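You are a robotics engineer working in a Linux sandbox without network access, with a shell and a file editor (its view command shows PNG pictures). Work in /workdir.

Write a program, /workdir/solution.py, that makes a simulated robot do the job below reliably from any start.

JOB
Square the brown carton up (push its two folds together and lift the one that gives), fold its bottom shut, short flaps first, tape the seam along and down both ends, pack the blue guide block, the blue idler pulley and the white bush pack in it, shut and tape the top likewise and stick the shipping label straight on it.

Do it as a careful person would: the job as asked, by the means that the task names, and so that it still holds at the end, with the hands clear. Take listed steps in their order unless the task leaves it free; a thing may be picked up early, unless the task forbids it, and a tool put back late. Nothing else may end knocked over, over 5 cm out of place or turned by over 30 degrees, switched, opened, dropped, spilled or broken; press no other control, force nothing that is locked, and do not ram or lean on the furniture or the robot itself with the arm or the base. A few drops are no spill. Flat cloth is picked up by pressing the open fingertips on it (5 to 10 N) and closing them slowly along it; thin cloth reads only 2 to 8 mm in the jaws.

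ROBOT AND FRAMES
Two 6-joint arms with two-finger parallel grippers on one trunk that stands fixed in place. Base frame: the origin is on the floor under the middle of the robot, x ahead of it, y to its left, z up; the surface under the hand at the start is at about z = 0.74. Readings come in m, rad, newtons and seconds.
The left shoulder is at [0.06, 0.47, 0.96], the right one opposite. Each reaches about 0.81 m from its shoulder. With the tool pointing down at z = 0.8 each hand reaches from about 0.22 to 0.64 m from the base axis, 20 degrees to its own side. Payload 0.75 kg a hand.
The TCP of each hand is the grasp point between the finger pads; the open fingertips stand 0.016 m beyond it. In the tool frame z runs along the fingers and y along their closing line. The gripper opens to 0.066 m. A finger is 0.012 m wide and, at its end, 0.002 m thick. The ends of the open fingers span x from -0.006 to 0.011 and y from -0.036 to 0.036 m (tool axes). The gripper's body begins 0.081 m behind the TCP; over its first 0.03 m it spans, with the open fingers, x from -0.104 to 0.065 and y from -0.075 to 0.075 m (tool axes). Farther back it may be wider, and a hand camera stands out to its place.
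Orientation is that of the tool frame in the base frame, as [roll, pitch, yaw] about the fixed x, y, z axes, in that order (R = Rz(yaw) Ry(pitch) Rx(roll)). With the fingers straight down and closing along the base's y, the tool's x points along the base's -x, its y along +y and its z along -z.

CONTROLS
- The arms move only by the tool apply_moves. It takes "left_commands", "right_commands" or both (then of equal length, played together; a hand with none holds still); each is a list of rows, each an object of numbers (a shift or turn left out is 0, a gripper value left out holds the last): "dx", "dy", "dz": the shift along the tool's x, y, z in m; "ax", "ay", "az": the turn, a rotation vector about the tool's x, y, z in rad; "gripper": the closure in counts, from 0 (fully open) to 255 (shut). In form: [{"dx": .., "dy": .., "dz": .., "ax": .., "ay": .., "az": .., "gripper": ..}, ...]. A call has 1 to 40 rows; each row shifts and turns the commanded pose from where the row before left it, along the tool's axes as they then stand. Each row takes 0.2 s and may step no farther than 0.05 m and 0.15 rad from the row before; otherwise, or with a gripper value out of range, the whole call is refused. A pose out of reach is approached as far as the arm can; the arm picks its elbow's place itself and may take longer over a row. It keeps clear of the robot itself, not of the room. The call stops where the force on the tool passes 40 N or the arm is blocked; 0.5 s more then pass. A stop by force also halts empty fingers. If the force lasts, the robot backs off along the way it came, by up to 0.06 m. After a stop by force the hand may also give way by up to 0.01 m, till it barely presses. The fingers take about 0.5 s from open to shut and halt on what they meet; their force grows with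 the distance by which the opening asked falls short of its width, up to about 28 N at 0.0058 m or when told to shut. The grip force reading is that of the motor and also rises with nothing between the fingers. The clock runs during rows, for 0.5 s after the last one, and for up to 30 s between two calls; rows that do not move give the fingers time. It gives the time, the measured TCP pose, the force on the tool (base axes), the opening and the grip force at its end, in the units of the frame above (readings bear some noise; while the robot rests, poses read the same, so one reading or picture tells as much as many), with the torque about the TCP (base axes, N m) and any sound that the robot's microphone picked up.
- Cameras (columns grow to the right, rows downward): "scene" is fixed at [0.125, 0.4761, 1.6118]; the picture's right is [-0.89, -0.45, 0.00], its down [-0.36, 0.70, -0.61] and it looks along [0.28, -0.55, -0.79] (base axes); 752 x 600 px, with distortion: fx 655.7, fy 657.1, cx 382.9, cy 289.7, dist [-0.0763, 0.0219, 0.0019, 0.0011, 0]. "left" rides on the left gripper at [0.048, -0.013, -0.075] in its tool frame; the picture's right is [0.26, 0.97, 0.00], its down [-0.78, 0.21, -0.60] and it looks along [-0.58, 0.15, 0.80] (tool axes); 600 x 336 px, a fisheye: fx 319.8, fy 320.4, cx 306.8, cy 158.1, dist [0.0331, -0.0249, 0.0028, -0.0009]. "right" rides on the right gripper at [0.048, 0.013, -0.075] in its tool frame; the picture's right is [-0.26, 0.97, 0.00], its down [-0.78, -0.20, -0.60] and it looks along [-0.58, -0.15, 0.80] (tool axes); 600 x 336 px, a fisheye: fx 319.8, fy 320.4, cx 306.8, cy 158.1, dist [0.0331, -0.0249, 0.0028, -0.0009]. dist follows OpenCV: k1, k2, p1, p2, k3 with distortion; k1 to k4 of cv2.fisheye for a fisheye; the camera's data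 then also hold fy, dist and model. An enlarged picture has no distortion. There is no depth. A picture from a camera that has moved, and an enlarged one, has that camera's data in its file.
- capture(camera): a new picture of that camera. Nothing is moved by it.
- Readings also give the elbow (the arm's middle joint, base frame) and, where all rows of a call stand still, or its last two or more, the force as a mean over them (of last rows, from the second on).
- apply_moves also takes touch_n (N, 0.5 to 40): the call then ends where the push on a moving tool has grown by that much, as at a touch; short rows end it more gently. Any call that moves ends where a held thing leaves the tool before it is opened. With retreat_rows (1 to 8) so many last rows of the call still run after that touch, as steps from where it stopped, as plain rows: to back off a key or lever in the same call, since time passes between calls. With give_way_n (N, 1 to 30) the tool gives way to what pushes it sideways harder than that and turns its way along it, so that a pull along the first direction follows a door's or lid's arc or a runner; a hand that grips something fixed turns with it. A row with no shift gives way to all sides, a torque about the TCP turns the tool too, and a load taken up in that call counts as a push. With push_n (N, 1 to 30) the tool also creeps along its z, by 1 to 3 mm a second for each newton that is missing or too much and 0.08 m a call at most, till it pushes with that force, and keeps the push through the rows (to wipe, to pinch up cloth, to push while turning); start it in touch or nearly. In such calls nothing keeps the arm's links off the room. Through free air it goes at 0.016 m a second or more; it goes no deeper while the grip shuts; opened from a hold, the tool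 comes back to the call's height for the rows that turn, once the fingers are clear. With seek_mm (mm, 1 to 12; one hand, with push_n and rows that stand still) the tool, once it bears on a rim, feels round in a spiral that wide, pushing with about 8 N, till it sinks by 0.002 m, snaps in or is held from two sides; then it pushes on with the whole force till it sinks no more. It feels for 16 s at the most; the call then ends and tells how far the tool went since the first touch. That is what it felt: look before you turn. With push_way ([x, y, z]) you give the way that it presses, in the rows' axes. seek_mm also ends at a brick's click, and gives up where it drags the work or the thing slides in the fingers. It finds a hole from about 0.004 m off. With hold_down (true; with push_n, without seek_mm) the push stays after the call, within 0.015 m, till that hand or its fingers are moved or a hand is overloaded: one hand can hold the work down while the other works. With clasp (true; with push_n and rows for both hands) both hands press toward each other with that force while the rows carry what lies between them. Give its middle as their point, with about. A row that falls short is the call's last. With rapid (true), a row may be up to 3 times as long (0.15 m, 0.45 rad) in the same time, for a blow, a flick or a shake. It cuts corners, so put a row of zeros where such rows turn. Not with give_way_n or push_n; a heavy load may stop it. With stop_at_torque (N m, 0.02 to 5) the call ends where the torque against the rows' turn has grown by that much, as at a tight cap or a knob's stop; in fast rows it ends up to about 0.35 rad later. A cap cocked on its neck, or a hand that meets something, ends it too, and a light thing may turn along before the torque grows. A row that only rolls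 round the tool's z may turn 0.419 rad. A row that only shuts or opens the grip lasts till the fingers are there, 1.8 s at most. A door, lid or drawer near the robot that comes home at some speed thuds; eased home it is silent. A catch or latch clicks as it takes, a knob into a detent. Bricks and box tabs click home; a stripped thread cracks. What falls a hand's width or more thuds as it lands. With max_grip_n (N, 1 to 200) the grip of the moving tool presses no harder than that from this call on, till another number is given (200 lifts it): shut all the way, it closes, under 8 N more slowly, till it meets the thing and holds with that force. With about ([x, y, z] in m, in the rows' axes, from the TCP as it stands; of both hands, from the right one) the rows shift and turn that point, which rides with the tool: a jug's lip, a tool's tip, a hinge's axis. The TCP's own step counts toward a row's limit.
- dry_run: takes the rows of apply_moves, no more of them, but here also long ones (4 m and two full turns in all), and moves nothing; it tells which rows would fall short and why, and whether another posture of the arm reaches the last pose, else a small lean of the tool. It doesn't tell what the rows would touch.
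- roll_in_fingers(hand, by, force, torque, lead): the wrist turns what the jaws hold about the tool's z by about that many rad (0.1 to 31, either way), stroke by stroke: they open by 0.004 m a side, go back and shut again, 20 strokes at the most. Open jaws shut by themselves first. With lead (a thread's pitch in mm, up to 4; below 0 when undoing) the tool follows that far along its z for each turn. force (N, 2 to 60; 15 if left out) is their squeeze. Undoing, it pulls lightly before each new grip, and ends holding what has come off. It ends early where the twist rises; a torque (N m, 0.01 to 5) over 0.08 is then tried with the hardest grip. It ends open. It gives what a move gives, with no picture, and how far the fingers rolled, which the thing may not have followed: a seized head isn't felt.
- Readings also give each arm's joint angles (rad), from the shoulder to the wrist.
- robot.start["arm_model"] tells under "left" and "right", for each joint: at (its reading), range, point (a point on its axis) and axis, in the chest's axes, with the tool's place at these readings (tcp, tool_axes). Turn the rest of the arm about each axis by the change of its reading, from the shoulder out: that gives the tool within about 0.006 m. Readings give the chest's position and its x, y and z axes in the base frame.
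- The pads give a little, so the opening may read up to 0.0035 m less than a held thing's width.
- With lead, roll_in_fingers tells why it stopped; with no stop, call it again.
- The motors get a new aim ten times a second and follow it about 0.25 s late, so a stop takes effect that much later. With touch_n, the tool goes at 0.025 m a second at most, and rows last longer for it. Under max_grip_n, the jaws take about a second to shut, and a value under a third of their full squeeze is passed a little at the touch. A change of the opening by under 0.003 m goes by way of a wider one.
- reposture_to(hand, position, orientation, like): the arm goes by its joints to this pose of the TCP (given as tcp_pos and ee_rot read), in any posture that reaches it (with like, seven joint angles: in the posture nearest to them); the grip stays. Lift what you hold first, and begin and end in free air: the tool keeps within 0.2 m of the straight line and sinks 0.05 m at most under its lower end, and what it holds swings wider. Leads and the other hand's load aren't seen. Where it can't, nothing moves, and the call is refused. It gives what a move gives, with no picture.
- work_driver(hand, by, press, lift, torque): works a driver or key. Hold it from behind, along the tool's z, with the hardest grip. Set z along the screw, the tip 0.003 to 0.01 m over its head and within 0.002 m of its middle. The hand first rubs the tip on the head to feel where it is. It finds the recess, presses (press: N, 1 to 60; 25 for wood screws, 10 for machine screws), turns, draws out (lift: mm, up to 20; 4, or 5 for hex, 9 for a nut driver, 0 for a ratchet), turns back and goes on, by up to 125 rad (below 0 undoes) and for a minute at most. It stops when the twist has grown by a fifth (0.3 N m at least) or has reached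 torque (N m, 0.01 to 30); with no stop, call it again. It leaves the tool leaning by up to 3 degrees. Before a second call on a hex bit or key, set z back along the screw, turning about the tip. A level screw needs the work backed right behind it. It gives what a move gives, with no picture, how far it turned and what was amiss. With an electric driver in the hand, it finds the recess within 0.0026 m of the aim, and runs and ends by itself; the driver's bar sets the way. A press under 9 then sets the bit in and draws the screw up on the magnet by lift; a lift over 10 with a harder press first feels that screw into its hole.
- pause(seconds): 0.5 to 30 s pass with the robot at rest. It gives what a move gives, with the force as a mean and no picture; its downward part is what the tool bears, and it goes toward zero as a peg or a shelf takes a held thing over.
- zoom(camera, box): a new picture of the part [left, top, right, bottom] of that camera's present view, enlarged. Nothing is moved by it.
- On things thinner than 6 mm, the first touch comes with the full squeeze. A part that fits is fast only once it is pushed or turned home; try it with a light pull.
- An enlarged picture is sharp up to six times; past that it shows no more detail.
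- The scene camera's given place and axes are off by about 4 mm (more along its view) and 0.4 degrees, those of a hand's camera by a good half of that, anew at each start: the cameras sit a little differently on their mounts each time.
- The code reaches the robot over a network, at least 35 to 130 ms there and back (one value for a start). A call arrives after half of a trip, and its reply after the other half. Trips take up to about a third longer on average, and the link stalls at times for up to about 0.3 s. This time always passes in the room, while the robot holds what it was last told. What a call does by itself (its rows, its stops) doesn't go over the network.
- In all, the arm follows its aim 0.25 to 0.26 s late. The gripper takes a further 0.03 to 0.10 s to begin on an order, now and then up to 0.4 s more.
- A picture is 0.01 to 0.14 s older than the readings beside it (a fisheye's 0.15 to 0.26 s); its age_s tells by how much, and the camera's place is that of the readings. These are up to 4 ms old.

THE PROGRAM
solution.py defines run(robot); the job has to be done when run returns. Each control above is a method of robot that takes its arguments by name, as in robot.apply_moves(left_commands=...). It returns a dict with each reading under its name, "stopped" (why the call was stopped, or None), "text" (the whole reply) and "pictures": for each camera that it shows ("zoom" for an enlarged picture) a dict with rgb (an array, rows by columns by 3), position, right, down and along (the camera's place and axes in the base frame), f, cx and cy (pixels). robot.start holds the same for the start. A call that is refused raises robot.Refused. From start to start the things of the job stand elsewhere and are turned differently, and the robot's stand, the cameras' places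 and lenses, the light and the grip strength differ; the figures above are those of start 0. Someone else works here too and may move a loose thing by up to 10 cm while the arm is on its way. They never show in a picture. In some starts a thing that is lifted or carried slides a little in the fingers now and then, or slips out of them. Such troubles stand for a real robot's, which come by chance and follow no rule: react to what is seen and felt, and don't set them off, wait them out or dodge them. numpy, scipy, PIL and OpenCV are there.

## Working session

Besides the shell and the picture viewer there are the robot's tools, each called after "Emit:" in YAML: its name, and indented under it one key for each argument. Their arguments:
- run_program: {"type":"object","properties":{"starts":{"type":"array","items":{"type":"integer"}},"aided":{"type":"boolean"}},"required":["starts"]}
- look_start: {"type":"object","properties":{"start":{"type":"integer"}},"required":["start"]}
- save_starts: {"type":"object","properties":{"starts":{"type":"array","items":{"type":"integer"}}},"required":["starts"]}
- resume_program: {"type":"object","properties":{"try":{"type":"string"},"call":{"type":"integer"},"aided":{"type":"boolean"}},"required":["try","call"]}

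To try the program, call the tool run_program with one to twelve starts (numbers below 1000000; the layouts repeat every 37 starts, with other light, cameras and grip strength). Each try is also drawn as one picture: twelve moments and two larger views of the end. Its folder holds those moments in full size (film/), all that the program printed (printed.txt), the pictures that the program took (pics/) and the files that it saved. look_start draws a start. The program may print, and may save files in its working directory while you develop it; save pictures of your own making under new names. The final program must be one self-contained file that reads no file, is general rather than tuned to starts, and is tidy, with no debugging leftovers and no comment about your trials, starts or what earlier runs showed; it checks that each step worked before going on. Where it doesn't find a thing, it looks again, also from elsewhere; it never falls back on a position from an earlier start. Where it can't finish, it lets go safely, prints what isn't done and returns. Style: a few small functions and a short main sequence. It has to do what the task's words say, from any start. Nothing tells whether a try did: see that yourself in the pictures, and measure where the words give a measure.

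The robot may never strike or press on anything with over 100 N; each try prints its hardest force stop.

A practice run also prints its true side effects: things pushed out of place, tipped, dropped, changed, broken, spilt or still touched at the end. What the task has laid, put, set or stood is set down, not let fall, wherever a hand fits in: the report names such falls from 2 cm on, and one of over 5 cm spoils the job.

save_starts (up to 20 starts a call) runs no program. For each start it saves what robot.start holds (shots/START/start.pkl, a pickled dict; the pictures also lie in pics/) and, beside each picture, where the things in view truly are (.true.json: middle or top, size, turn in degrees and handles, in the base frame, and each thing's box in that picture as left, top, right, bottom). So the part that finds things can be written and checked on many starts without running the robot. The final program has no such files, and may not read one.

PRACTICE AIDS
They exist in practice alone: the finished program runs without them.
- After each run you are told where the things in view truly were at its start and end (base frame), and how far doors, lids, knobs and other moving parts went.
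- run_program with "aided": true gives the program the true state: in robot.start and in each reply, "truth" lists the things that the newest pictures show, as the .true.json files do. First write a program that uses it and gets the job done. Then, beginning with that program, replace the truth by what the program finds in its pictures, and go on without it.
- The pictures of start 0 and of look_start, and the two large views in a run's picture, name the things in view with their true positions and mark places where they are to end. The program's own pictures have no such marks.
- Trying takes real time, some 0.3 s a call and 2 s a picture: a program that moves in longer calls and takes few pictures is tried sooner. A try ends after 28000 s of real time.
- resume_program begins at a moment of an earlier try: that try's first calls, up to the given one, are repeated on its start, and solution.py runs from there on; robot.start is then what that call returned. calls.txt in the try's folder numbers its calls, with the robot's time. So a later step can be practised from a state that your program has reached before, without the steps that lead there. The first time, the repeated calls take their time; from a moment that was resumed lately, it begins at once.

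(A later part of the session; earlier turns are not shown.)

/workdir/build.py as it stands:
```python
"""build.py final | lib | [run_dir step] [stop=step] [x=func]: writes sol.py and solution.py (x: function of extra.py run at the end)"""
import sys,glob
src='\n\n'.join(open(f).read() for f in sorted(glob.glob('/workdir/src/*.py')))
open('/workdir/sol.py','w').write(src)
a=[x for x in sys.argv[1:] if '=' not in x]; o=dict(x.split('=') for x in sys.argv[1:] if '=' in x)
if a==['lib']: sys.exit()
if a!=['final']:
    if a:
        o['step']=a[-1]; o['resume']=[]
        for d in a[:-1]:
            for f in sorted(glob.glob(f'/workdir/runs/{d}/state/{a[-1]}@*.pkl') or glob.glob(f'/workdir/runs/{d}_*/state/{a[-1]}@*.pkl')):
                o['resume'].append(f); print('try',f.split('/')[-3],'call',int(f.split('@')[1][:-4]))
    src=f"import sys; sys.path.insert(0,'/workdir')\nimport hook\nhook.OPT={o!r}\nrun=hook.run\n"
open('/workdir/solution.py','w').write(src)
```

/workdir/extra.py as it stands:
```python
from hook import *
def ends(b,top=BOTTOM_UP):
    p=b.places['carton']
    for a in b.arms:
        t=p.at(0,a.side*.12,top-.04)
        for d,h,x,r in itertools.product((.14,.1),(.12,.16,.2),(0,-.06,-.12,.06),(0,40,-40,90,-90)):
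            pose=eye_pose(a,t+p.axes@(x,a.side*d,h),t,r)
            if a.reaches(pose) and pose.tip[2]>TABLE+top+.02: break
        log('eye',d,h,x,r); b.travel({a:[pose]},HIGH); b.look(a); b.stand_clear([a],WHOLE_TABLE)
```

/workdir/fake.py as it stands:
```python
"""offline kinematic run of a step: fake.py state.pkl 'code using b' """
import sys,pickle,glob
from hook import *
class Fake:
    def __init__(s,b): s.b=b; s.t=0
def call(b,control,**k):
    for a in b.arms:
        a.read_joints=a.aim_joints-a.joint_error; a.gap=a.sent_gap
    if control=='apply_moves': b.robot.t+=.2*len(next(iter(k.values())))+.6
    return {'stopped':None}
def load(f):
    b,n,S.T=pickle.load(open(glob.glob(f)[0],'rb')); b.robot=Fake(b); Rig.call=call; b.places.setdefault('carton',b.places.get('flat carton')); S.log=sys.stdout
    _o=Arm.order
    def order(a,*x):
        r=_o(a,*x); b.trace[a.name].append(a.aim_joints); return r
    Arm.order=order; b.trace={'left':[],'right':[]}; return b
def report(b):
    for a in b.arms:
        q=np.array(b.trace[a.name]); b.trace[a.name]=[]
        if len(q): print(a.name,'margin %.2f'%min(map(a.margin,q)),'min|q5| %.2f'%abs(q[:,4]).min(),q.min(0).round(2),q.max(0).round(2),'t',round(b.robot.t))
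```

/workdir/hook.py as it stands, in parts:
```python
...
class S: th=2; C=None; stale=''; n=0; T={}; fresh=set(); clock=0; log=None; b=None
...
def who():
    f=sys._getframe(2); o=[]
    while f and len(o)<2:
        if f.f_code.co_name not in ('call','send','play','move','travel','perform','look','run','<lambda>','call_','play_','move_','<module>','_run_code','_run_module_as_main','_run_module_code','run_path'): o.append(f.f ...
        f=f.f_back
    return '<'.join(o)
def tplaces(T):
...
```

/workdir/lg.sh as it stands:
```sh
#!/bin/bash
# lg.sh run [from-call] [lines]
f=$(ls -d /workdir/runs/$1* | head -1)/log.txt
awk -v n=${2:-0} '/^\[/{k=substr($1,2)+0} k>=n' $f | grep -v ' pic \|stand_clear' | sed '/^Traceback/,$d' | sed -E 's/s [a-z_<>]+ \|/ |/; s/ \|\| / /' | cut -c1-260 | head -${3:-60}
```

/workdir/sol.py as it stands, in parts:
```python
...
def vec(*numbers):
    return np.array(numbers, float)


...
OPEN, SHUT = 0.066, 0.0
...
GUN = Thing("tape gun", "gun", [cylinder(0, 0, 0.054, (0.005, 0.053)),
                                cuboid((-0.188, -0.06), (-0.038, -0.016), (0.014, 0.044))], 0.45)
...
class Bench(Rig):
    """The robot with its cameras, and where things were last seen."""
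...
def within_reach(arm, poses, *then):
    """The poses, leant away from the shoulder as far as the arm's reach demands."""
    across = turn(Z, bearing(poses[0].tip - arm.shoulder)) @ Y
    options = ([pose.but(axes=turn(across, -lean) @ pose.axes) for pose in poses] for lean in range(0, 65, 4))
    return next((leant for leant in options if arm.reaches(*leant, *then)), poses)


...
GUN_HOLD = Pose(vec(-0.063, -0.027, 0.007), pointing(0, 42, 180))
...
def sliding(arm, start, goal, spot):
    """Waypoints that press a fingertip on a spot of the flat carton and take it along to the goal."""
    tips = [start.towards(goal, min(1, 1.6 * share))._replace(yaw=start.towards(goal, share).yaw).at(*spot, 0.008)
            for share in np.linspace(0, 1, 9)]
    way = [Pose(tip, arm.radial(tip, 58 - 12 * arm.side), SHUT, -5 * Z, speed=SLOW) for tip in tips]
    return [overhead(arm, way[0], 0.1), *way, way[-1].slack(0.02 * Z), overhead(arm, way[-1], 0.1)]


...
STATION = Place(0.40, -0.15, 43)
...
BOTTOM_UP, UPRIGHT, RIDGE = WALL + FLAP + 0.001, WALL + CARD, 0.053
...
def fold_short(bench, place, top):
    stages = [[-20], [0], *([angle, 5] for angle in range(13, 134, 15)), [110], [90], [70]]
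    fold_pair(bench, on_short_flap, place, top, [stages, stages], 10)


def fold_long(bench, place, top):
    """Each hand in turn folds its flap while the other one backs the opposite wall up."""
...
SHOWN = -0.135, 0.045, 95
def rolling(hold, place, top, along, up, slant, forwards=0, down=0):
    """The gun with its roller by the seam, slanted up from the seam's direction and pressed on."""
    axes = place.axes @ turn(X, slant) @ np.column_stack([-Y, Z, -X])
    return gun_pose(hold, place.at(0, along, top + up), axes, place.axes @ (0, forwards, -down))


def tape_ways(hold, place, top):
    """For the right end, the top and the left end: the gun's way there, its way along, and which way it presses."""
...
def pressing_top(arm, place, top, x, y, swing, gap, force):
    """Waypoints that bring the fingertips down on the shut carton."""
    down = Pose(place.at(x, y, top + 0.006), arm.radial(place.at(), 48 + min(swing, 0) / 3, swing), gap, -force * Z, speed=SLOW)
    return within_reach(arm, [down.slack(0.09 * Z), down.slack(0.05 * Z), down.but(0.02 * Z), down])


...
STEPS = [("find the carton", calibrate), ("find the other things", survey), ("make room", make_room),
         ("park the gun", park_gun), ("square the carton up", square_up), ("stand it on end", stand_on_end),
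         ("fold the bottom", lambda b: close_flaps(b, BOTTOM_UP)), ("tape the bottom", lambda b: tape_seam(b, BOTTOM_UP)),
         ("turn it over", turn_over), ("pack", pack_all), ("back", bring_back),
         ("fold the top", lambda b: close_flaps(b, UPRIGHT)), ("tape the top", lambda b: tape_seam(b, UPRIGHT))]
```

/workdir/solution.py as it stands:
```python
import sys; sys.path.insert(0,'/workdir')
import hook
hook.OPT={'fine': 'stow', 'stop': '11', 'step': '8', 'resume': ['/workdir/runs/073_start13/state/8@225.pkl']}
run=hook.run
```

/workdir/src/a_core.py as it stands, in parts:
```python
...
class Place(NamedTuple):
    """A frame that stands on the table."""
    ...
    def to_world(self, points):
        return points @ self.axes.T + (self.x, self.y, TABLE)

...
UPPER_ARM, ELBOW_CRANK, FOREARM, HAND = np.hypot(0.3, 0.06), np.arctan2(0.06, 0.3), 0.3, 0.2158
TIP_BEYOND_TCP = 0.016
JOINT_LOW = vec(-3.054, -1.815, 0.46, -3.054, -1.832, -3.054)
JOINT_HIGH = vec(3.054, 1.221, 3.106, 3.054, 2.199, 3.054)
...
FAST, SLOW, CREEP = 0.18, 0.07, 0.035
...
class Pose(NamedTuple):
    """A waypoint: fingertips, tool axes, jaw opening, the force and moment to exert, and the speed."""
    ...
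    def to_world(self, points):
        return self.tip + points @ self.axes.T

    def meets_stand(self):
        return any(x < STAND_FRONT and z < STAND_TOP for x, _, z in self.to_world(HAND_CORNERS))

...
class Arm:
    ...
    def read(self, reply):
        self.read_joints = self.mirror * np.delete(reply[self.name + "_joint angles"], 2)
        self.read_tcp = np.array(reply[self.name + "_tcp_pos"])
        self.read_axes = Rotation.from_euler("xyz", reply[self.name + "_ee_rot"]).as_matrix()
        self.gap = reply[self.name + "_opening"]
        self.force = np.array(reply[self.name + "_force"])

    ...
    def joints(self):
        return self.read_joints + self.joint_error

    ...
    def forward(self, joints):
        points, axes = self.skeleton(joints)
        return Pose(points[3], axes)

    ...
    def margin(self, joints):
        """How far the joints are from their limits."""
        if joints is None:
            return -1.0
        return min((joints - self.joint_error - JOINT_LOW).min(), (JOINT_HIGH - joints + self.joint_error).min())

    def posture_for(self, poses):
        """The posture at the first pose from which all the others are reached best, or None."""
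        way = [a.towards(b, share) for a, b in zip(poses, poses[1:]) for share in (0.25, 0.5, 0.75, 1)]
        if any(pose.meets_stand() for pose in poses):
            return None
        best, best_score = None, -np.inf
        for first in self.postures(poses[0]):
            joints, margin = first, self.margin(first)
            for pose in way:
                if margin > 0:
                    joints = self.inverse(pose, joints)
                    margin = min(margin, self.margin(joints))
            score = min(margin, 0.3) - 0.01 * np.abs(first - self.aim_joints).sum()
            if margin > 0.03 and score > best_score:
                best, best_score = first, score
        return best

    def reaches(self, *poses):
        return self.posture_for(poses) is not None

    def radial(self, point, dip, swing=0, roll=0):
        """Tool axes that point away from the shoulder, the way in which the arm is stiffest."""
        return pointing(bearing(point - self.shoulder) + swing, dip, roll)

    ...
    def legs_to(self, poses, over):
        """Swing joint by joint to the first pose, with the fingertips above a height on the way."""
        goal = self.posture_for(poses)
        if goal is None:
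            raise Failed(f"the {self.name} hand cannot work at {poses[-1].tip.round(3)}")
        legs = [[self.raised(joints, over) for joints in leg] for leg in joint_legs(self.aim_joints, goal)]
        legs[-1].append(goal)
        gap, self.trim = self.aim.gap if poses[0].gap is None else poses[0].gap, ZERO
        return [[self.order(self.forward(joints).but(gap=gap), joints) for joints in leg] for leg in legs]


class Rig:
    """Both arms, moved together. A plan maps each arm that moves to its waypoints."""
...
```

```bash
cd /workdir && ./lg.sh 079 0 90 | sed 's/ w90.*//'
```

```text
===== 8 turn it over
    see carton187 397,-153 y43.0 m0.82 ERR 8,122 y1.0
[229] 521 | l 399,116,1028 e 122,141,38 f 0,-0,2 o60 | r 520,-282,993 e 2,-0,3 f -5,0,-0 o0 C 398,-155,876 y42 up-90 p-0
    FLIP left reposture<<genexpr>
[231] 525 | l 276,-25,985 e -1,-1,-5 f -1,0,1 o60 C 398,-154,876 y42 up-90 p0
[233] 539 | l 314,96,930 e 3,-0,-0 f -6,11,-2 o60 | r 433,-132,926 e 4,-6,-4 f 10,-10,-3 o0 C 382,-15,911 y27 up88 p-0
[234] 542 | l 312,96,810 e 1,-1,1 f 1,-1,-2 o60 | r 435,-131,807 e 6,-5,-2 f 0,-1,-2 o0 C 382,-15,793 y28 up90 p-0
[235] 544 | l 285,143,957 e -2,2,-2 f -1,0,-2 o60 | r 457,-174,958 e 4,-4,-1 f -0,1,-2 o0 C 381,-15,792 y28 up90 p0
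===== 9 pack
    FLIP left reposture<<genexpr>
    see carton190 381,-19 y28.0 m0.78 ERR -1,-4 y0.2
    see guide block28 422,443 y0.0 m0.89 ERR -2,4 y0.0
[244] 565 | l 372,444,877 e 1,1,-1 f 2,1,1 o66 C 381,-15,792 y28 up90 p0
    see guide block28 419,438 y0.0 m0.96 ERR -5,-1 y0.0
[247] 568 | l 419,440,873 e 0,2,-5 f -4,0,-1 o66 C 381,-15,792 y28 up90 p0
[248] 569 | l 419,438,781 e -0,0,-2 f 1,0,1 o66 C 381,-15,792 y28 up90 p0
[249] 570 | l 415,438,779 e -4,1,-4 f -1,-0,-1 o66 C 381,-15,792 y28 up90 p0
[250] 570 | l 419,438,783 e 1,0,-0 f -0,0,-2 o66 C 381,-15,792 y28 up90 p0
[251] 572 | l 421,438,750 e 2,-0,2 f 1,0,1 o66 C 381,-15,792 y28 up90 p0
[252] 575 | l 412,461,871 e 2,-0,0 f -0,-1,-2 o52 <block -3,1,-4 t0> C 381,-15,792 y28 up90 p0
[253] 579 | l 413,-13,969 e -5,-2,-11 f -4,6,-2 o52 <block 3,5,-4 t25> C 381,-15,792 y28 up90 p-0
[254] 580 | l 414,-13,970 e -5,-2,-10 f -4,7,-3 o52 <block 3,6,-3 t25> C 381,-15,792 y28 up90 p-0
[255] 581 | l 414,-13,947 e -4,-2,-13 f 3,-4,0 o52 <block 3,5,-3 t25> C 381,-15,792 y28 up90 p-0
[256] 582 | l 420,-8,956 e 2,3,-4 f -2,4,-3 o52 <block 3,4,-4 t25> C 381,-15,792 y28 up90 p-0
[257] 583 | l 420,-10,963 e 2,0,3 f -4,7,-3 o52 <block 3,4,-4 t25> C 381,-15,792 y28 up90 p-0
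[258] 584 | l 417,-12,958 e -1,-1,-2 f 2,-3,1 o52 <block 2,5,-4 t25> C 381,-15,792 y28 up90 p-0
[259] 585 | l 415,-3,910 e -0,2,-0 f -2,5,-2 o52 <block 2,4,-4 t23> C 381,-15,792 y28 up90 p-0
[260] 586 | l 418,3,887 e -1,1,2 f -1,1,-0 o52 <block 2,4,-3 t22> C 381,-15,792 y28 up90 p-0
[261] 587 | l 416,7,860 e -1,1,2 f 0,-1,-0 o52 <block 2,5,-4 t21> C 381,-15,792 y28 up90 p0
[262] 588 | l 402,6,835 e -2,3,-0 f -2,3,-1 o52 <block 2,4,-4 t20> C 381,-15,792 y28 up90 p-0
[263] 589 | l 398,16,804 e -2,2,4 f -3,6,-0 o52 <block 3,4,-3 t20> C 381,-15,792 y28 up90 p-0
[264] 591 | l 401,17,767 e -2,2,3 f 1,-1,-1 o52 <block 2,3,-4 t20> C 381,-15,792 y28 up90 p-0
[265] 592 | l 401,18,765 e -2,3,1 f 0,-0,1 o63 C 381,-15,792 y28 up90 p-0
[266] 593 | l 401,18,765 e -2,3,1 f 0,-0,0 o63 C 381,-15,792 y28 up90 p-0
[267] 593 | l 401,18,765 e -2,3,1 f 1,-2,1 o63 C 381,-15,792 y28 up90 p-0
[268] 595 | l 397,17,798 e -3,3,-2 f 0,-0,-2 o63 C 381,-15,792 y28 up90 p-0
[269] 596 | l 403,5,834 e -1,2,-1 f 4,-7,0 o63 C 381,-15,792 y28 up90 p-0
[270] 597 | l 417,7,855 e -1,1,-3 f -0,-0,-3 o63 C 381,-15,792 y28 up90 p0
[271] 598 | l 418,3,882 e -1,1,-3 f 0,0,-2 o63 C 381,-15,792 y28 up90 p-0
[272] 599 | l 413,-4,909 e -1,0,-1 f 0,1,-3 o63 C 381,-15,792 y28 up90 p-0
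[273] 600 | l 415,-12,958 e -3,-1,-2 f -0,-1,-3 o63 C 381,-15,792 y28 up90 p-0
[274] 601 | l 416,-12,979 e -3,-1,-1 f -3,5,-2 o63 C 381,-15,792 y28 up90 p-0
    see carton190 381,-17 y28.0 m0.62 ERR -1,-2 y0.2
    see idler pulley26 390,56 y-57.0 m0.45 ERR -30,-245 y-42.0
    see idler pulley26 390,56 y-57.0 m0.45 ERR -30,-245 y-42.0
[283] 614 | l 357,298,1010 e 0,1,-4 f -4,1,-2 o63 C 381,-15,792 y28 up90 p-0
    see idler pulley26 415,299 y-76.0 m0.87 ERR -5,-2 y-61.0
[286] 618 | l 365,314,877 e -1,1,-1 f 1,-0,0 o63 C 381,-15,792 y28 up90 p-0
    see idler pulley26 415,300 y-83.5 m0.94 ERR -5,-1 y-68.5
[289] 621 | l 415,302,873 e -0,1,-5 f -3,2,-0 o63 C 381,-15,792 y28 up90 p-0
[290] 622 | l 415,302,779 e -0,1,-4 f 1,-1,0 o63 C 381,-15,792 y28 up90 p-0
[291] 623 | l 413,302,779 e -3,2,-4 f 1,-0,-1 o63 C 381,-15,792 y28 up90 p-0
[292] 624 | l 416,301,783 e 1,0,0 f -1,0,-2 o63 C 381,-15,792 y28 up90 p-0
[293] 625 | l 417,300,751 e 2,-0,3 f 1,-0,2 o63 C 381,-15,792 y28 up90 p-0
[294] 629 | l 401,320,872 e -1,-1,1 f 1,0,-3 o52 <pulley -3,3,-2 t0> C 381,-15,792 y28 up90 p-0
[295] 633 | l 357,-54,971 e -2,0,-9 f -5,7,-2 o52 <pulley 1,3,-5 t25> C 381,-15,792 y28 up90 p-0
[296] 633 | l 357,-54,971 e -2,0,-9 f -5,6,-3 o52 <pulley 1,4,-5 t25> C 381,-15,792 y28 up90 p-0
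[297] 634 | l 357,-54,945 e -1,0,-15 f 6,-8,0 o52 <pulley 0,4,-5 t25> C 381,-15,792 y28 up90 p-0
[298] 635 | l 357,-54,959 e -1,0,-1 f -4,5,-2 o52 <pulley 1,4,-3 t25> C 381,-15,792 y28 up90 p-0
[299] 636 | l 358,-55,962 e -0,-0,2 f -5,7,-2 o52 <pulley 0,4,-5 t25> C 381,-15,792 y28 up90 p-0
[300] 637 | l 360,-54,958 e 1,-0,-2 f 2,-3,2 o52 <pulley 0,3,-4 t25> C 381,-15,792 y28 up90 p-0
[301] 638 | l 357,-48,913 e 2,-0,3 f -0,-1,0 o52 <pulley 1,3,-5 t23> C 381,-15,792 y28 up90 p-0
[302] 639 | l 349,-47,888 e 3,1,3 f 1,-1,1 o52 <pulley 1,4,-4 t22> C 381,-15,792 y28 up90 p-0
[303] 640 | l 347,-42,859 e 2,2,1 f 0,-0,2 o52 <pulley 0,3,-5 t22> C 381,-15,792 y28 up90 p-0
[304] 641 | l 357,-33,837 e 2,2,2 f -5,6,-0 o52 <pulley 1,3,-4 t21> C 381,-15,792 y28 up90 p0
[305] 643 | l 361,-47,795 e 0,4,-5 f 5,-6,-3 o52 <block 40,78,0 t3> <pulley 1,4,-5 t24> C 381,-15,792 y28 up90 p0
[306] 644 | l 358,-49,769 e 1,4,1 f 1,0,1 o52 <block 35,72,-26 t3> <pulley 0,3,-5 t25> C 381,-15,792 y28 up90 p0
[307] 645 | l 354,-50,767 e -3,2,-0 f -2,3,2 o65 C 381,-15,792 y28 up90 p0
[308] 646 | l 354,-50,767 e -3,2,-0 f -2,2,2 o65 C 381,-15,792 y28 up90 p0
[309] 647 | l 354,-50,767 e -3,2,-0 f -2,2,3 o65 C 381,-15,792 y28 up90 p0
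[310] 648 | l 360,-48,796 e -1,3,-4 f 0,1,-2 o65 C 381,-15,792 y28 up90 p0
[311] 649 | l 355,-33,836 e 0,1,1 f -5,5,-0 o65 C 381,-15,792 y28 up90 p0
[312] 650 | l 346,-42,854 e 1,2,-4 f 4,-6,-1 o65 C 381,-15,792 y28 up90 p-0
[313] 651 | l 347,-46,881 e -0,1,-4 f -1,-1,-3 o65 C 381,-15,792 y28 up90 p-0
[314] 652 | l 356,-45,906 e 1,2,-4 f 2,-3,-1 o65 C 381,-15,792 y28 up90 p-0
[315] 654 | l 360,-53,955 e 2,1,-5 f 1,-2,-2 o65 C 381,-15,792 y28 up90 p-0
[316] 655 | l 360,-53,981 e 2,1,1 f -6,6,-2 o65 C 381,-15,792 y28 up90 p-0
    see carton190 381,-17 y27.5 m0.61 ERR -1,-2 y-0.3
    see bush pack30 304,446 y-5.5 m0.42 ERR -2,9 y-5.5
    see bush pack30 304,447 y-5.5 m0.44 ERR -2,10 y-5.5
[325] 669 | l 244,414,1016 e 1,1,-0 f 0,0,1 o65 C 381,-15,792 y28 up90 p-0
    see bush pack30 300,436 y0.0 m0.72 ERR -6,-1 y0.0
[328] 674 | l 251,437,878 e 1,0,-0 f 1,-0,2 o65 C 381,-15,792 y28 up90 p0
    see bush pack30 301,436 y0.0 m0.86 ERR -5,-1 y0.0
[331] 677 | l 299,437,875 e -2,2,-3 f -3,0,-1 o61 C 381,-15,792 y28 up90 p0
[332] 678 | l 299,437,783 e -1,2,-0 f 1,0,1 o61 C 381,-15,792 y28 up90 p0
[333] 679 | l 299,437,781 e -2,2,-2 f -2,0,1 o61 C 381,-15,792 y28 up90 p0
[334] 680 | l 301,435,783 e 0,-0,0 f -2,1,-1 o61 C 381,-15,792 y28 up90 p0
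[335] 681 | l 303,433,748 e 2,-3,-0 f 2,0,2 o61 C 381,-15,792 y28 up90 p-0
[336] 684 | l 289,454,871 e 2,-2,0 f -1,0,-4 o44 <pack -4,2,-8 t0> C 381,-15,792 y28 up90 p0
```

```bash
cd /workdir; python3 build.py 079 11 stop=12; python3 -c "
from fake import *
b=load('runs/079_start13/state/11@*'); p=STATION; top=UPRIGHT
fold_short(b,p,top); report(b); fold_long(b,p,top); report(b)
for top in BOTTOM_UP,UPRIGHT:
  for d in ((0,0,0),(.02,0,0),(-.02,0,0),(0,.02,0),(0,-.02,0),(0,0,6),(0,0,-6)):
    p=Place(*(vec(*STATION)+d)); W=sum((t+a for t,a,_ in tape_ways(GUN_HOLD,p,top)),[rolling(GUN_HOLD,p,top,*SHOWN)])
    G=np.vstack([w.to_world((GUN.corners-GUN_HOLD.tip)@GUN_HOLD.axes) for w in W])
    print(d,b.right.reaches(*W),[i for i,w in enumerate(W) if not b.right.reaches(w)],b.left.reaches(*pressing_top(b.left,p,top,0,.07,15,OPEN,16),*pressing_top(b.left,p,top,.065,.02,-25,SHUT,16)),'gun z %.3f x %.3f'%(G[:,2].min(),G[G[:,2]<.86,0].min(initial=1)))
"
```

```text
try 079_start13 call 413
left margin 0.42 min|q5| 0.58 [-1.21  0.23  1.03 -2.23  0.58 -0.61] [-0.98  0.8   2.08  0.34  0.94  1.33] t 14
right margin 0.50 min|q5| 1.22 [ 0.02  0.5   1.03  0.37  1.22 -2.09] [ 0.43  0.68  1.42  1.02  1.68 -1.94] t 14
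left margin 0.31 min|q5| 0.55 [-1.16  0.64  0.8  -0.71  0.55 -0.42] [-0.79  0.9   1.05  0.22  0.94  1.02] t 41
right margin 0.61 min|q5| 0.00 [ 0.42 -0.38  1.24 -1.13 -0.01 -1.94] [0.76 0.47 2.52 0.4  1.54 1.13] t 41
(0, 0, 0) True [] True gun z 0.838 x 0.538
(0.02, 0, 0) False [1] True gun z 0.838 x 0.558
(-0.02, 0, 0) True [] True gun z 0.838 x 0.518
(0, 0.02, 0) True [] True gun z 0.838 x 0.538
(0, -0.02, 0) True [] True gun z 0.838 x 0.538
(0, 0, 6) False [1, 2, 4, 5] True gun z 0.838 x 0.556
(0, 0, -6) True [] True gun z 0.838 x 0.518
(0, 0, 0) True [] True gun z 0.755 x 0.217
(0.02, 0, 0) False [1] True gun z 0.755 x 0.237
(-0.02, 0, 0) True [] True gun z 0.755 x 0.197
(0, 0.02, 0) True [] True gun z 0.755 x 0.217
(0, -0.02, 0) True [] True gun z 0.755 x 0.217
(0, 0, 6) False [1, 2, 3] True gun z 0.755 x 0.201
(0, 0, -6) True [] True gun z 0.755 x 0.235
```

```bash
cd /workdir && python3 - <<'E'
s=open('/workdir/src/a_core.py').read()
s=s.replace("                    margin = min(margin, self.margin(joints))\n","                    margin = -1 if joints is None else min(margin, self.margin(joints), abs(joints[4]) - STRAIGHT_WRIST)\n")
s=s.replace("TIP_BEYOND_TCP = 0.016\n","TIP_BEYOND_TCP, STRAIGHT_WRIST = 0.016, 0.14\n")
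open('/workdir/src/a_core.py','w').write(s)
E
python3 build.py 079 11 stop=13 fine=roll_tape,follows;  python3 -c "
from fake import *
b=load('runs/079_start13/state/11@*')
for top in BOTTOM_UP,UPRIGHT: fold_long(b,STATION,top); report(b)
def ok(p,top):
    W=sum((t+a for t,a,_ in tape_ways(GUN_HOLD,p,top)),[rolling(GUN_HOLD,p,top,*SHOWN)])
    return b.right.reaches(*W) and b.left.reaches(*pressing_top(b.left,p,top,0,.07,15,OPEN,16),*pressing_top(b.left,p,top,.065,.02,-25,SHUT,16))
print('yaw 30,35,40,45,50; columns x .35...43; rows y')
for y in (-.11,-.13,-.15,-.17,-.19): print(y,*[''.join('.bu#'[ok(Place(x,y,w),BOTTOM_UP)+2*ok(Place(x,y,w),UPRIGHT)] for x in np.arange(.35,.435,.01)) for w in (30,35,40,45,50)])
"
```

```text
try 079_start13 call 413
left margin 0.10 min|q5| 0.58 [-0.98  0.09  0.56 -2.23  0.58  0.52] [-0.79  0.81  2.08 -0.38  1.07  1.33] t 24
right margin 0.64 min|q5| 0.33 [ 0.02 -0.44  1.34 -0.    0.33 -1.97] [0.76 0.43 2.4  1.02 1.55 0.  ] t 24
left margin 0.10 min|q5| 0.55 [-0.94  0.76  0.56 -0.71  0.55  0.59] [-0.79  0.9   1.05 -0.41  1.07  1.02] t 45
right margin 0.41 min|q5| 0.13 [ 0.76 -0.46  1.88 -0.   -0.54 -0.01] [0.76 0.22 2.71 0.01 0.83 0.  ] t 45
yaw 30,35,40,45,50; columns x .35...43; rows y
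-0.11 ......... ......... ...uuuuuu #####u... ##u......
-0.13 ......... ......... ########u #####u... ##u......
-0.15 ......... uuuuuuuuu ########u #####u... #uu......
-0.17 uuuuuuuu. ######### ########u ####uu... #u.......
-0.19 ######### ######### #######u. ####u.... #u.......
```

```bash
cd /workdir && sed -i 's/^STATION = .*/STATION = Place(0.39, -0.162, 40)/' src/f_erect.py && python3 build.py 079 11 stop=13 fine=roll_tape,follows
```

```text
try 079_start13 call 413
```

Emit:
resume_program:
  try: "079_start13"
  call: 413
  aided: true

```text
start 13: the program ran to its end; ended at 828 s after 6 calls; force stops 0; side effects: carton right top is still touched; spare bushes was dropped, not set down; white bush pack was let fall 26 cm into its place; picture: runs/080_start13/film.png
truly, at the start (base frame, m): brown carton middle [0.354, -0.172, 0.742], turned 7.0 degrees; blue guide block middle [0.335, 0.077, 0.754], turned 50.0 degrees; brown carton inside top [0.359, -0.217, 0.828], turned 7.0 degrees; blue idler pulley middle [0.42, 0.301, 0.753], turned 165.0 degrees; white bush pack middle [0.368, 0.185, 0.755], turned 169.0 degrees; shipping label middle [0.546, 0.1, 0.815], turned -70.0 degrees; brown carton left wall middle [0.319, -0.176, 0.749], turned to 2.0 degrees (shut 90.0, open 0.0); brown carton left bottom flap middle [0.33, -0.266, 0.749], turned to 0.0 degrees (shut 90.0, open 0.0); brown carton front bottom flap middle [0.365, -0.265, 0.742], turned to 0.0 degrees (shut 90.0, open 0.0); brown carton left top flap middle [0.309, -0.087, 0.749], turned to 0.0 degrees (shut 90.0, open 0.0); brown carton front top flap middle [0.343, -0.079, 0.742], turned to 0.0 degrees (shut 90.0, open 0.0); brown carton back wall middle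 [0.523, -0.152, 0.752], turned to 178.0 degrees (shut 90.0, open 0.0); brown carton back bottom flap middle [0.534, -0.245, 0.752], turned to 0.0 degrees (shut 90.0, open 0.0); brown carton back top flap middle [0.512, -0.059, 0.752], turned to 0.0 degrees (shut 90.0, open 0.0); red tape gun middle [0.413, -0.453, 0.769], turned 17.0 degrees; label feeder middle [0.571, 0.109, 0.777], turned -70.0 degrees
truly, at the end (base frame, m): brown carton middle [0.504, 0.025, 0.792], turned -47.0 degrees; blue guide block middle [0.458, 0.003, 0.76], turned 44.0 degrees; blue idler pulley middle [0.426, -0.07, 0.758], turned 145.0 degrees; white bush pack middle [0.209, -0.198, 0.775], turned -132.0 degrees; shipping label middle [0.546, 0.1, 0.815], turned -70.0 degrees; brown carton right top flap middle [0.523, -0.122, 0.882], turned to 3.8 degrees (shut 90.0, open 0.0); brown carton left top flap middle [0.359, 0.053, 0.882], turned to 1.4 degrees (shut 90.0, open 0.0); brown carton right wall middle [0.525, -0.124, 0.792], turned to 89.5 degrees (shut 90.0, open 0.0); brown carton front top flap middle [0.504, 0.024, 0.886], turned to 1.3 degrees (shut 90.0, open 0.0); brown carton left wall middle [0.358, 0.054, 0.792], turned to 89.5 degrees (shut 90.0, open 0.0); brown carton right bottom flap middle [0.495, -0.093, 0.745], turned to 89.7 degrees (shut 90.0, open 0.0); brown carton back top flap middle [0.379, -0.094, 0.886], turned to 1.4 degrees (shut 90.0, open 0.0); brown carton left bottom flap middle [0.388, 0.023, 0.745], turned to 89.7 degrees (shut 90.0, open 0.0); brown carton front bottom flap middle [0.473, -0.005, 0.742], turned to 90.0 degrees (shut 90.0, open 0.0); brown carton back wall middle [0.378, -0.095, 0.792], turned to 90.5 degrees (shut 90.0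, open 0.0); label feeder middle [0.571, 0.109, 0.777], turned -70.0 degrees
truly, parts that move: brown carton left wall turns from 90 (shut) to 0 (open) degrees: 2 at the start, 2 to 89.6 on the way, 89.5 at the end; brown carton left bottom flap turns from 90 (shut) to 0 (open) degrees: 0 at the start, 0 to 90 on the way, 89.7 at the end; brown carton front bottom flap turns from 90 (shut) to 0 (open) degrees: 0 at the start, 0 to 90.2 on the way, 90 at the end; brown carton left top flap turns from 90 (shut) to 0 (open) degrees: 0 at the start, 0 to 6.7 on the way, 1.4 at the end; brown carton front top flap turns from 90 (shut) to 0 (open) degrees: 0 at the start, 0 to 1.6 on the way, 1.3 at the end; brown carton back wall turns from 90 (shut) to 0 (open) degrees: 178 at the start, 90.5 to 178 on the way, 90.5 at the end; brown carton back bottom flap turns from 90 (shut) to 0 (open) degrees: 0 at the start, 0 to 90.3 on the way, 90 at the end; brown carton back top flap turns from 90 (shut) to 0 (open) degrees: 0 at the start, -6.7 to 13.8 on the way, 1.4 at the end
  ! call 418 fold_pair<fold_short  {'right hand out of reach, approached as far as the arm can': 'row 8 (row 8: the arm is stretched; short by 0.005 m and 0.0 rad)'}
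FAILED step 11 call 419 828s: the right hand cannot reach [ 0.556 -0.096  0.888] C 441,-35,792 y43 up90 p-0 w90 bt1 fb90 ft1 lb89 lt1 rb89 rt3
```

```bash
cd /workdir && ./lg.sh 080 0 70 | sed -E 's/ [a-z]b[0-9]+//g; s/ up90 p-?0 w90//'
```

```text
===== 11 fold the top
    see carton190 444,-44 y42.0 m0.71 ERR -2,-3 y-0.3
[417] 815 | l 323,119,964 e -24,54,13 f 2,-0,0 o0 | r 576,-138,949 e 34,14,-2 f -1,-2,2 o0 C 446,-41,792 y42 bt1 ft1 lt1 rt1
  ! call 418 fold_pair<fold_short  {'right hand out of reach, approached as far as the arm can': 'row 8 (row 8: the arm is stretched; short by 0.005 m and 0.0 rad)'}
[418] 817 | l 336,73,924 e 0,0,0 f -2,3,1 o0 | r 562,-96,894 e 0,0,0 f -1,-2,-1 o0 C 441,-35,792 y43 bt1 ft1 lt1 rt3
FAILED step 11 call 419 828s: the right hand cannot reach [ 0.556 -0.096  0.888] C 441,-35,792 y43 bt1 ft1 lt1 rt3
```

```bash
cd /workdir; sed -i '/^    print(across, up)/d' src/h_tape.py; python3 build.py
```

```text
(no output)
```

Emit:
run_program:
  starts: [0,1,2,4]
  aided: true

```text
start 0: the program ran to its end; ended at 183 s after 100 calls; force stops 0; side effects: none; picture: runs/081_start0/film.png
truly, at the start (base frame, m): brown carton middle [0.42, -0.065, 0.742], turned -90.0 degrees; blue guide block middle [0.428, 0.128, 0.754], turned 54.0 degrees; brown carton inside top [0.375, -0.065, 0.828], turned -90.0 degrees; blue idler pulley middle [0.288, 0.258, 0.753], turned -99.0 degrees; white bush pack middle [0.464, 0.295, 0.755], turned 99.0 degrees; shipping label middle [0.535, 0.17, 0.815], turned -90.0 degrees; brown carton front bottom flap middle [0.326, -0.065, 0.742], turned to 0.0 degrees (shut 90.0, open 0.0); brown carton left bottom flap middle [0.33, -0.03, 0.749], turned to 0.0 degrees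 (shut 90.0, open 0.0); brown carton back bottom flap middle [0.326, -0.235, 0.752], turned to 0.0 degrees (shut 90.0, open 0.0); label feeder middle [0.561, 0.17, 0.777], turned -90.0 degrees; brown carton left wall middle [0.42, -0.03, 0.749], turned to 2.0 degrees (shut 90.0, open 0.0); brown carton back wall middle [0.42, -0.235, 0.752], turned to 178.0 degrees (shut 90.0, open 0.0); brown carton front top flap middle [0.514, -0.065, 0.742], turned to 0.0 degrees (shut 90.0, open 0.0); brown carton left top flap middle [0.51, -0.03, 0.749], turned to 0.0 degrees (shut 90.0, open 0.0); brown carton back top flap middle [0.514, -0.235, 0.752], turned to 0.0 degrees (shut 90.0, open 0.0); red tape gun middle [0.434, -0.486, 0.769], turned 10.0 degrees
truly, at the end (base frame, m): brown carton middle [0.42, -0.065, 0.742], turned -90.0 degrees; blue guide block middle [0.338, 0.366, 0.754], turned 0.0 degrees; brown carton inside top [0.375, -0.065, 0.828], turned -90.0 degrees; blue idler pulley middle [0.288, 0.258, 0.753], turned -99.0 degrees; white bush pack middle [0.464, 0.295, 0.755], turned 99.0 degrees; shipping label middle [0.535, 0.17, 0.815], turned -90.0 degrees; red tape gun middle [0.487, -0.608, 0.769], turned 0.0 degrees
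truly, parts that move: brown carton front bottom flap turns from 90 (shut) to 0 (open) degrees: 0 at the start, 0 to 0 on the way, 0 at the end; brown carton left bottom flap turns from 90 (shut) to 0 (open) degrees: 0 at the start, 0 to 0 on the way, 0 at the end; brown carton back bottom flap turns from 90 (shut) to 0 (open) degrees: 0 at the start, 0 to 0 on the way, 0 at the end; brown carton left wall turns from 90 (shut) to 0 (open) degrees: 2 at the start, 2 to 2 on the way, 2 at the end; brown carton back wall turns from 90 (shut) to 0 (open) degrees: 178 at the start, 178 to 178 on the way, 178 at the end; brown carton front top flap turns from 90 (shut) to 0 (open) degrees: 0 at the start, 0 to 0 on the way, 0 at the end; brown carton left top flap turns from 90 (shut) to 0 (open) degrees: 0 at the start, 0 to 0 on the way, 0 at the end; brown carton back top flap turns from 90 (shut) to 0 (open) degrees: 0 at the start, 0 to 0 on the way, 0 at the end
FAILED step 4 call 100 183s: the right hand cannot work at [ 0.37  -0.225  0.848] C? 420,-150,747 y0 up-0 p-0 w2

start 1: the program ran to its end; ended at 191 s after 106 calls; force stops 0; side effects: none; picture: runs/081_start1/film.png
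truly, at the start (base frame, m): brown carton middle [0.45, -0.155, 0.742], turned -90.0 degrees; blue guide block middle [0.378, 0.03, 0.754], turned -68.0 degrees; brown carton inside top [0.406, -0.155, 0.828], turned -90.0 degrees; blue idler pulley middle [0.316, 0.17, 0.753], turned -32.0 degrees; white bush pack middle [0.354, 0.281, 0.755], turned -55.0 degrees; shipping label middle [0.543, 0.147, 0.815], turned -96.0 degrees; brown carton left bottom flap middle [0.36, -0.12, 0.749], turned to 0.0 degrees (shut 90.0, open 0.0); brown carton front bottom flap middle [0.356, -0.156, 0.742], turned to 0.0 degrees (shut 90.0, open 0.0); brown carton left wall middle [0.45, -0.12, 0.749], turned to 2.0 degrees (shut 90.0, open 0.0); label feeder middle [0.569, 0.145, 0.777], turned -96.0 degrees; brown carton back bottom flap middle [0.357, -0.325, 0.752], turned to 0.0 degrees (shut 90.0, open 0.0); brown carton back wall middle [0.451, -0.325, 0.752], turned to 178.0 degrees (shut 90.0, open 0.0); brown carton right bottom flap middle [0.361, -0.361, 0.745], turned to -0.0 degrees (shut 90.0, open 0.0); brown carton left top flap middle [0.54, -0.119, 0.749], turned to 0.0 degrees (shut 90.0, open 0.0); brown carton front top flap middle [0.544, -0.155, 0.742], turned to 0.0 degrees (shut 90.0, open 0.0); brown carton right wall middle [0.451, -0.36, 0.745], turned to 2.0 degrees (shut 90.0, open 0.0)
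truly, at the end (base frame, m): brown carton middle [0.447, -0.151, 0.742], turned -88.0 degrees; blue guide block middle [0.566, 0.356, 0.754], turned -90.0 degrees; brown carton inside top [0.402, -0.153, 0.828], turned -88.0 degrees; blue idler pulley middle [0.486, 0.278, 0.753], turned -72.0 degrees; white bush pack middle [0.354, 0.281, 0.755], turned -55.0 degrees; shipping label middle [0.543, 0.147, 0.815], turned -96.0 degrees
truly, parts that move: brown carton left bottom flap turns from 90 (shut) to 0 (open) degrees: 0 at the start, 0 to 0 on the way, 0 at the end; brown carton front bottom flap turns from 90 (shut) to 0 (open) degrees: 0 at the start, 0 to 0 on the way, 0 at the end; brown carton left wall turns from 90 (shut) to 0 (open) degrees: 2 at the start, 2 to 2 on the way, 2 at the end; brown carton back bottom flap turns from 90 (shut) to 0 (open) degrees: 0 at the start, 0 to 0 on the way, 0 at the end; brown carton back wall turns from 90 (shut) to 0 (open) degrees: 178 at the start, 178 to 178 on the way, 178 at the end; brown carton right bottom flap turns from 90 (shut) to 0 (open) degrees: -0 at the start, -0 to -0 on the way, -0 at the end; brown carton left top flap turns from 90 (shut) to 0 (open) degrees: 0 at the start, 0 to 0 on the way, 0 at the end; brown carton front top flap turns from 90 (shut) to 0 (open) degrees: 0 at the start, 0 to 0 on the way, 0 at the end
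FAILED step 4 call 106 191s: the right hand cannot work at [ 0.37  -0.225  0.848] C? 450,-236,747 y2 up0 p-0 w2

start 2: the program ran to its end; ended at 179 s after 96 calls; force stops 0; side effects: none; picture: runs/081_start2/film.png
truly, at the start (base frame, m): brown carton middle [0.467, -0.154, 0.742], turned -82.0 degrees; blue guide block middle [0.414, 0.124, 0.754], turned -44.0 degrees; brown carton inside top [0.423, -0.161, 0.828], turned -82.0 degrees; blue idler pulley middle [0.547, 0.26, 0.753], turned 0.0 degrees; white bush pack middle [0.551, 0.092, 0.755], turned 87.0 degrees; shipping label middle [0.646, 0.09, 0.815], turned -75.0 degrees; brown carton front bottom flap middle [0.374, -0.168, 0.742], turned to 0.0 degrees (shut 90.0, open 0.0); brown carton left bottom flap middle [0.373, -0.133, 0.749], turned to 0.0 degrees (shut 90.0, open 0.0); brown carton back bottom flap middle [0.399, -0.336, 0.752], turned to 0.0 degrees (shut 90.0, open 0.0); brown carton left wall middle [0.462, -0.12, 0.749], turned to 2.0 degrees (shut 90.0, open 0.0); brown carton back wall middle [0.492, -0.322, 0.752], turned to 178.0 degrees (shut 90.0, open 0.0); brown carton left top flap middle [0.551, -0.107, 0.749], turned to 0.0 degrees (shut 90.0, open 0.0); brown carton front top flap middle [0.56, -0.141, 0.742], turned to 0.0 degrees (shut 90.0, open 0.0); brown carton back top flap middle [0.585, -0.309, 0.752], turned to 0.0 degrees (shut 90.0, open 0.0); label feeder middle [0.671, 0.097, 0.777], turned -75.0 degrees
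truly, at the end (base frame, m): brown carton middle [0.467, -0.154, 0.742], turned -82.0 degrees; blue guide block middle [0.419, 0.221, 0.754], turned -90.0 degrees; brown carton inside top [0.423, -0.161, 0.828], turned -82.0 degrees; blue idler pulley middle [0.547, 0.26, 0.753], turned 0.0 degrees; white bush pack middle [0.551, 0.092, 0.755], turned 87.0 degrees; shipping label middle [0.646, 0.09, 0.815], turned -75.0 degrees; red tape gun middle [0.499, -0.619, 0.769], turned 0.0 degrees; brown carton right bottom flap middle [0.408, -0.37, 0.745], turned to -0.0 degrees (shut 90.0, open 0.0)
truly, parts that move: brown carton front bottom flap turns from 90 (shut) to 0 (open) degrees: 0 at the start, 0 to 0 on the way, 0 at the end; brown carton left bottom flap turns from 90 (shut) to 0 (open) degrees: 0 at the start, 0 to 0 on the way, 0 at the end; brown carton back bottom flap turns from 90 (shut) to 0 (open) degrees: 0 at the start, 0 to 0 on the way, 0 at the end; brown carton left wall turns from 90 (shut) to 0 (open) degrees: 2 at the start, 2 to 2 on the way, 2 at the end; brown carton back wall turns from 90 (shut) to 0 (open) degrees: 178 at the start, 178 to 178 on the way, 178 at the end; brown carton left top flap turns from 90 (shut) to 0 (open) degrees: 0 at the start, 0 to 0 on the way, 0 at the end; brown carton front top flap turns from 90 (shut) to 0 (open) degrees: 0 at the start, 0 to 0 on the way, 0 at the end; brown carton back top flap turns from 90 (shut) to 0 (open) degrees: 0 at the start, 0 to 0 on the way, 0 at the end
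FAILED step 4 call 96 178s: the right hand cannot work at [ 0.37  -0.225  0.848] C? 479,-238,747 y8 up-0 p-0 w2

start 4: the program ran to its end; ended at 142 s after 78 calls; force stops 0; side effects: none; picture: runs/081_start4/film.png
truly, at the start (base frame, m): brown carton middle [0.36, -0.084, 0.742], turned -58.0 degrees; blue guide block middle [0.453, 0.202, 0.754], turned -91.0 degrees; brown carton inside top [0.322, -0.108, 0.828], turned -58.0 degrees; blue idler pulley middle [0.298, 0.298, 0.753], turned 28.0 degrees; white bush pack middle [0.432, 0.282, 0.755], turned 14.0 degrees; shipping label middle [0.589, 0.118, 0.815], turned -125.0 degrees; brown carton left bottom flap middle [0.265, -0.101, 0.749], turned to 0.0 degrees (shut 90.0, open 0.0); brown carton left top flap middle [0.418, -0.007, 0.749], turned to 0.0 degrees (shut 90.0, open 0.0); brown carton left wall middle [0.341, -0.054, 0.749], turned to 2.0 degrees (shut 90.0, open 0.0); brown carton front bottom flap middle [0.28, -0.133, 0.742], turned to 0.0 degrees (shut 90.0, open 0.0); label feeder middle [0.61, 0.103, 0.777], turned -125.0 degrees; brown carton front top flap middle [0.44, -0.035, 0.742], turned to 0.0 degrees (shut 90.0, open 0.0); brown carton back bottom flap middle [0.369, -0.278, 0.752], turned to 0.0 degrees (shut 90.0, open 0.0); brown carton back wall middle [0.449, -0.229, 0.752], turned to 178.0 degrees (shut 90.0, open 0.0); brown carton back top flap middle [0.529, -0.179, 0.752], turned to 0.0 degrees (shut 90.0, open 0.0)
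truly, at the end (base frame, m): blue guide block middle [0.453, 0.202, 0.754], turned -91.0 degrees; brown carton inside top [0.322, -0.108, 0.828], turned -58.0 degrees; blue idler pulley middle [0.298, 0.298, 0.753], turned 28.0 degrees; white bush pack middle [0.432, 0.282, 0.755], turned 14.0 degrees; shipping label middle [0.589, 0.118, 0.815], turned -125.0 degrees; red tape gun middle [0.49, -0.616, 0.769], turned -2.0 degrees
truly, parts that move: brown carton left bottom flap turns from 90 (shut) to 0 (open) degrees: 0 at the start, 0 to 0 on the way, 0 at the end; brown carton left top flap turns from 90 (shut) to 0 (open) degrees: 0 at the start, 0 to 0 on the way, 0 at the end; brown carton left wall turns from 90 (shut) to 0 (open) degrees: 2 at the start, 2 to 2 on the way, 2 at the end; brown carton front bottom flap turns from 90 (shut) to 0 (open) degrees: 0 at the start, 0 to 0 on the way, 0 at the end; brown carton front top flap turns from 90 (shut) to 0 (open) degrees: 0 at the start, 0 to 0 on the way, 0 at the end; brown carton back bottom flap turns from 90 (shut) to 0 (open) degrees: 0 at the start, 0 to 0 on the way, 0 at the end; brown carton back wall turns from 90 (shut) to 0 (open) degrees: 178 at the start, 178 to 178 on the way, 178 at the end; brown carton back top flap turns from 90 (shut) to 0 (open) degrees: 0 at the start, 0 to 0 on the way, 0 at the end
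FAILED step 4 call 78 142s: the right hand cannot work at [ 0.37  -0.225  0.848] C? 405,-156,748 y32 up0 p1 w2
```

```bash
cd /workdir && cat truth.py | head -20; python3 - <<'E'
s=open('/workdir/src/a_core.py').read()
s=s.replace("def posture_for(self, poses):","def posture_for(self, poses, bent=STRAIGHT_WRIST):").replace("abs(joints[4]) - STRAIGHT_WRIST)","abs(joints[4]) - bent)")
s=s.replace('''        goal = self.posture_for(poses)
        if goal is None:
''','''        goal = self.posture_for(poses, STRAIGHT_WRIST * self.reaches(*poses))
        if goal is None:
''')
open('/workdir/src/a_core.py','w').write(s)
s=open('/workdir/src/f_erect.py').read()
s=s.replace("way = [Pose(tip, arm.radial(tip, 58 - 12 * arm.side), SHUT, -5 * Z, speed=SLOW) for tip in tips]","way = within_reach(arm, [Pose(tip, arm.radial(tip, 66 - 20 * arm.side), SHUT, -5 * Z, speed=SLOW) for tip in tips])")
open('/workdir/src/f_erect.py','w').write(s)
E
cat > offline.py <<'E'
"""kinematic run of all steps over layouts: offline.py [first step] [layouts...]"""
from fake import *
import sol,json,multiprocessing,collections
def one(n):
    b=load('runs/081_start0/state/2@*'); S.log=open(os.devnull,'w'); T={}; out=collections.Counter(); rng=np.random.default_rng(n)
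    for f in glob.glob(f'shots/{n}/pics/*.true.json'):
        d=json.load(open(f)); T.update({t['name']:t for t in (d if isinstance(d,list) else d['things'])})
    b.places.update(tplaces(T)); b.gun_home=b.places[GUN.name]; b.table_front=.3; b.table_left=.42
    jit=lambda p:Place(*(p+rng.uniform(-1,1,3)*(.012,.012,3)))
    Bench.look=lambda s,arm=None:1
    sol.locate=lambda v,t,p,r,s:(jit(p) if t.name=='carton' else p,1)
    sol.find_flat=lambda b,r:b.places['carton']; sol.find_tube=lambda b:(0,90); sol.holds=lambda a,t:True; sol.has_gun=lambda a:True
    sol.seen_hold=lambda *a:GUN_HOLD
    if os.path.exists('tmp/offl_extra.py'): exec(open('tmp/offl_extra.py').read(),dict(globals(),**locals()))
    _s=sol.slide_flat
    def sl(b,s,g): _s(b,s,g); b.places['carton']=jit(g)
    sol.slide_flat=sl
    _b=sol.bend_beyond_square
    def bb(b,p): _b(b,p); b.places['carton']=jit(Place(p.x,p.y-.05,p.yaw))
    sol.bend_beyond_square=bb
    _m=Rig.move
    def mv(s,plan):
        for a in s.arms: s.trace[a.name]=[a.aim_joints]
        r=_m(s,plan)
        for a in plan:
            q=np.array(s.trace[a.name])
            if abs(q[:,4]).min()<.1: out[a.name[0]+' straight '+who()]+=1
            if min(map(a.margin,q))<.02: out[a.name[0]+' limit '+who()]+=1
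            if any(a.forward(x).meets_stand() for x in q): out[a.name[0]+' stand '+who()]+=1
        return r
    Rig.move=mv
    for i in range(FIRST,len(STEPS)):
        try: STEPS[i][1](b)
        except Failed as e: out[f'FAIL {i} '+'<'.join(f.name for f in traceback.extract_tb(e.__traceback__)[1:-2])+' '+str(e).split('[')[0]]+=1
    return n,out,b.robot.t
FIRST=int(sys.argv[1]) if sys.argv[1:] else 2
if __name__=='__main__':
    R=collections.defaultdict(list)
    with multiprocessing.Pool(4,maxtasksperchild=1) as P:
        for n,o,t in P.map(one,list(map(int,sys.argv[2:])) or range(37),1):
            for k in o: R[k].append(n)
    for k in R: print(k,*R[k])
    print('done')
E
python3 build.py lib; time python3 offline.py
```

```text
import json,pickle
def load(i):
    d={}
    for c in ['scene','left','right']:
        for t in json.load(open(f'/workdir/shots/{i}/pics/000_{c}.true.json'))['things']: d[t['name']]=t
    return pickle.load(open(f'/workdir/shots/{i}/start.pkl','rb')),d
FAIL 8 turn_over<carry<travel the left hand cannot work at  1 4 6 17 31
FAIL 9 pack_all<pack<stow<travel the left hand cannot work at  1 4 6 14 17 31 35
FAIL 10 bring_back<carry<travel the left hand cannot work at  1 17 31
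FAIL 7 <lambda><tape_seam<run_tape<travel the right hand cannot work at  4 10 12 20 21 22 24 28 33 34
FAIL 12 <lambda><tape_seam<run_tape<travel the right hand cannot work at  6
l stand carry<turn_over 7 8 12 29
FAIL 11 <lambda><close_flaps<fold_long<fold_pair<perform<travel the right hand cannot work at  17 31
FAIL 2 make_room<pick<mv<move the left hand cannot reach  22
FAIL 9 pack_all<pack<pick<mv<move the left hand cannot reach  22
FAIL 2 make_room the guide block is out of reach 29
FAIL 9 pack_all<pack the guide block is out of reach 29
FAIL 2 make_room the bush pack is out of reach 32
FAIL 9 pack_all<pack the bush pack is out of reach 32
done
real	1m49.524s
user	3m35.949s
sys	0m0.694s
```

```bash
cd /workdir; python3 build.py
```

```text
(no output)
```

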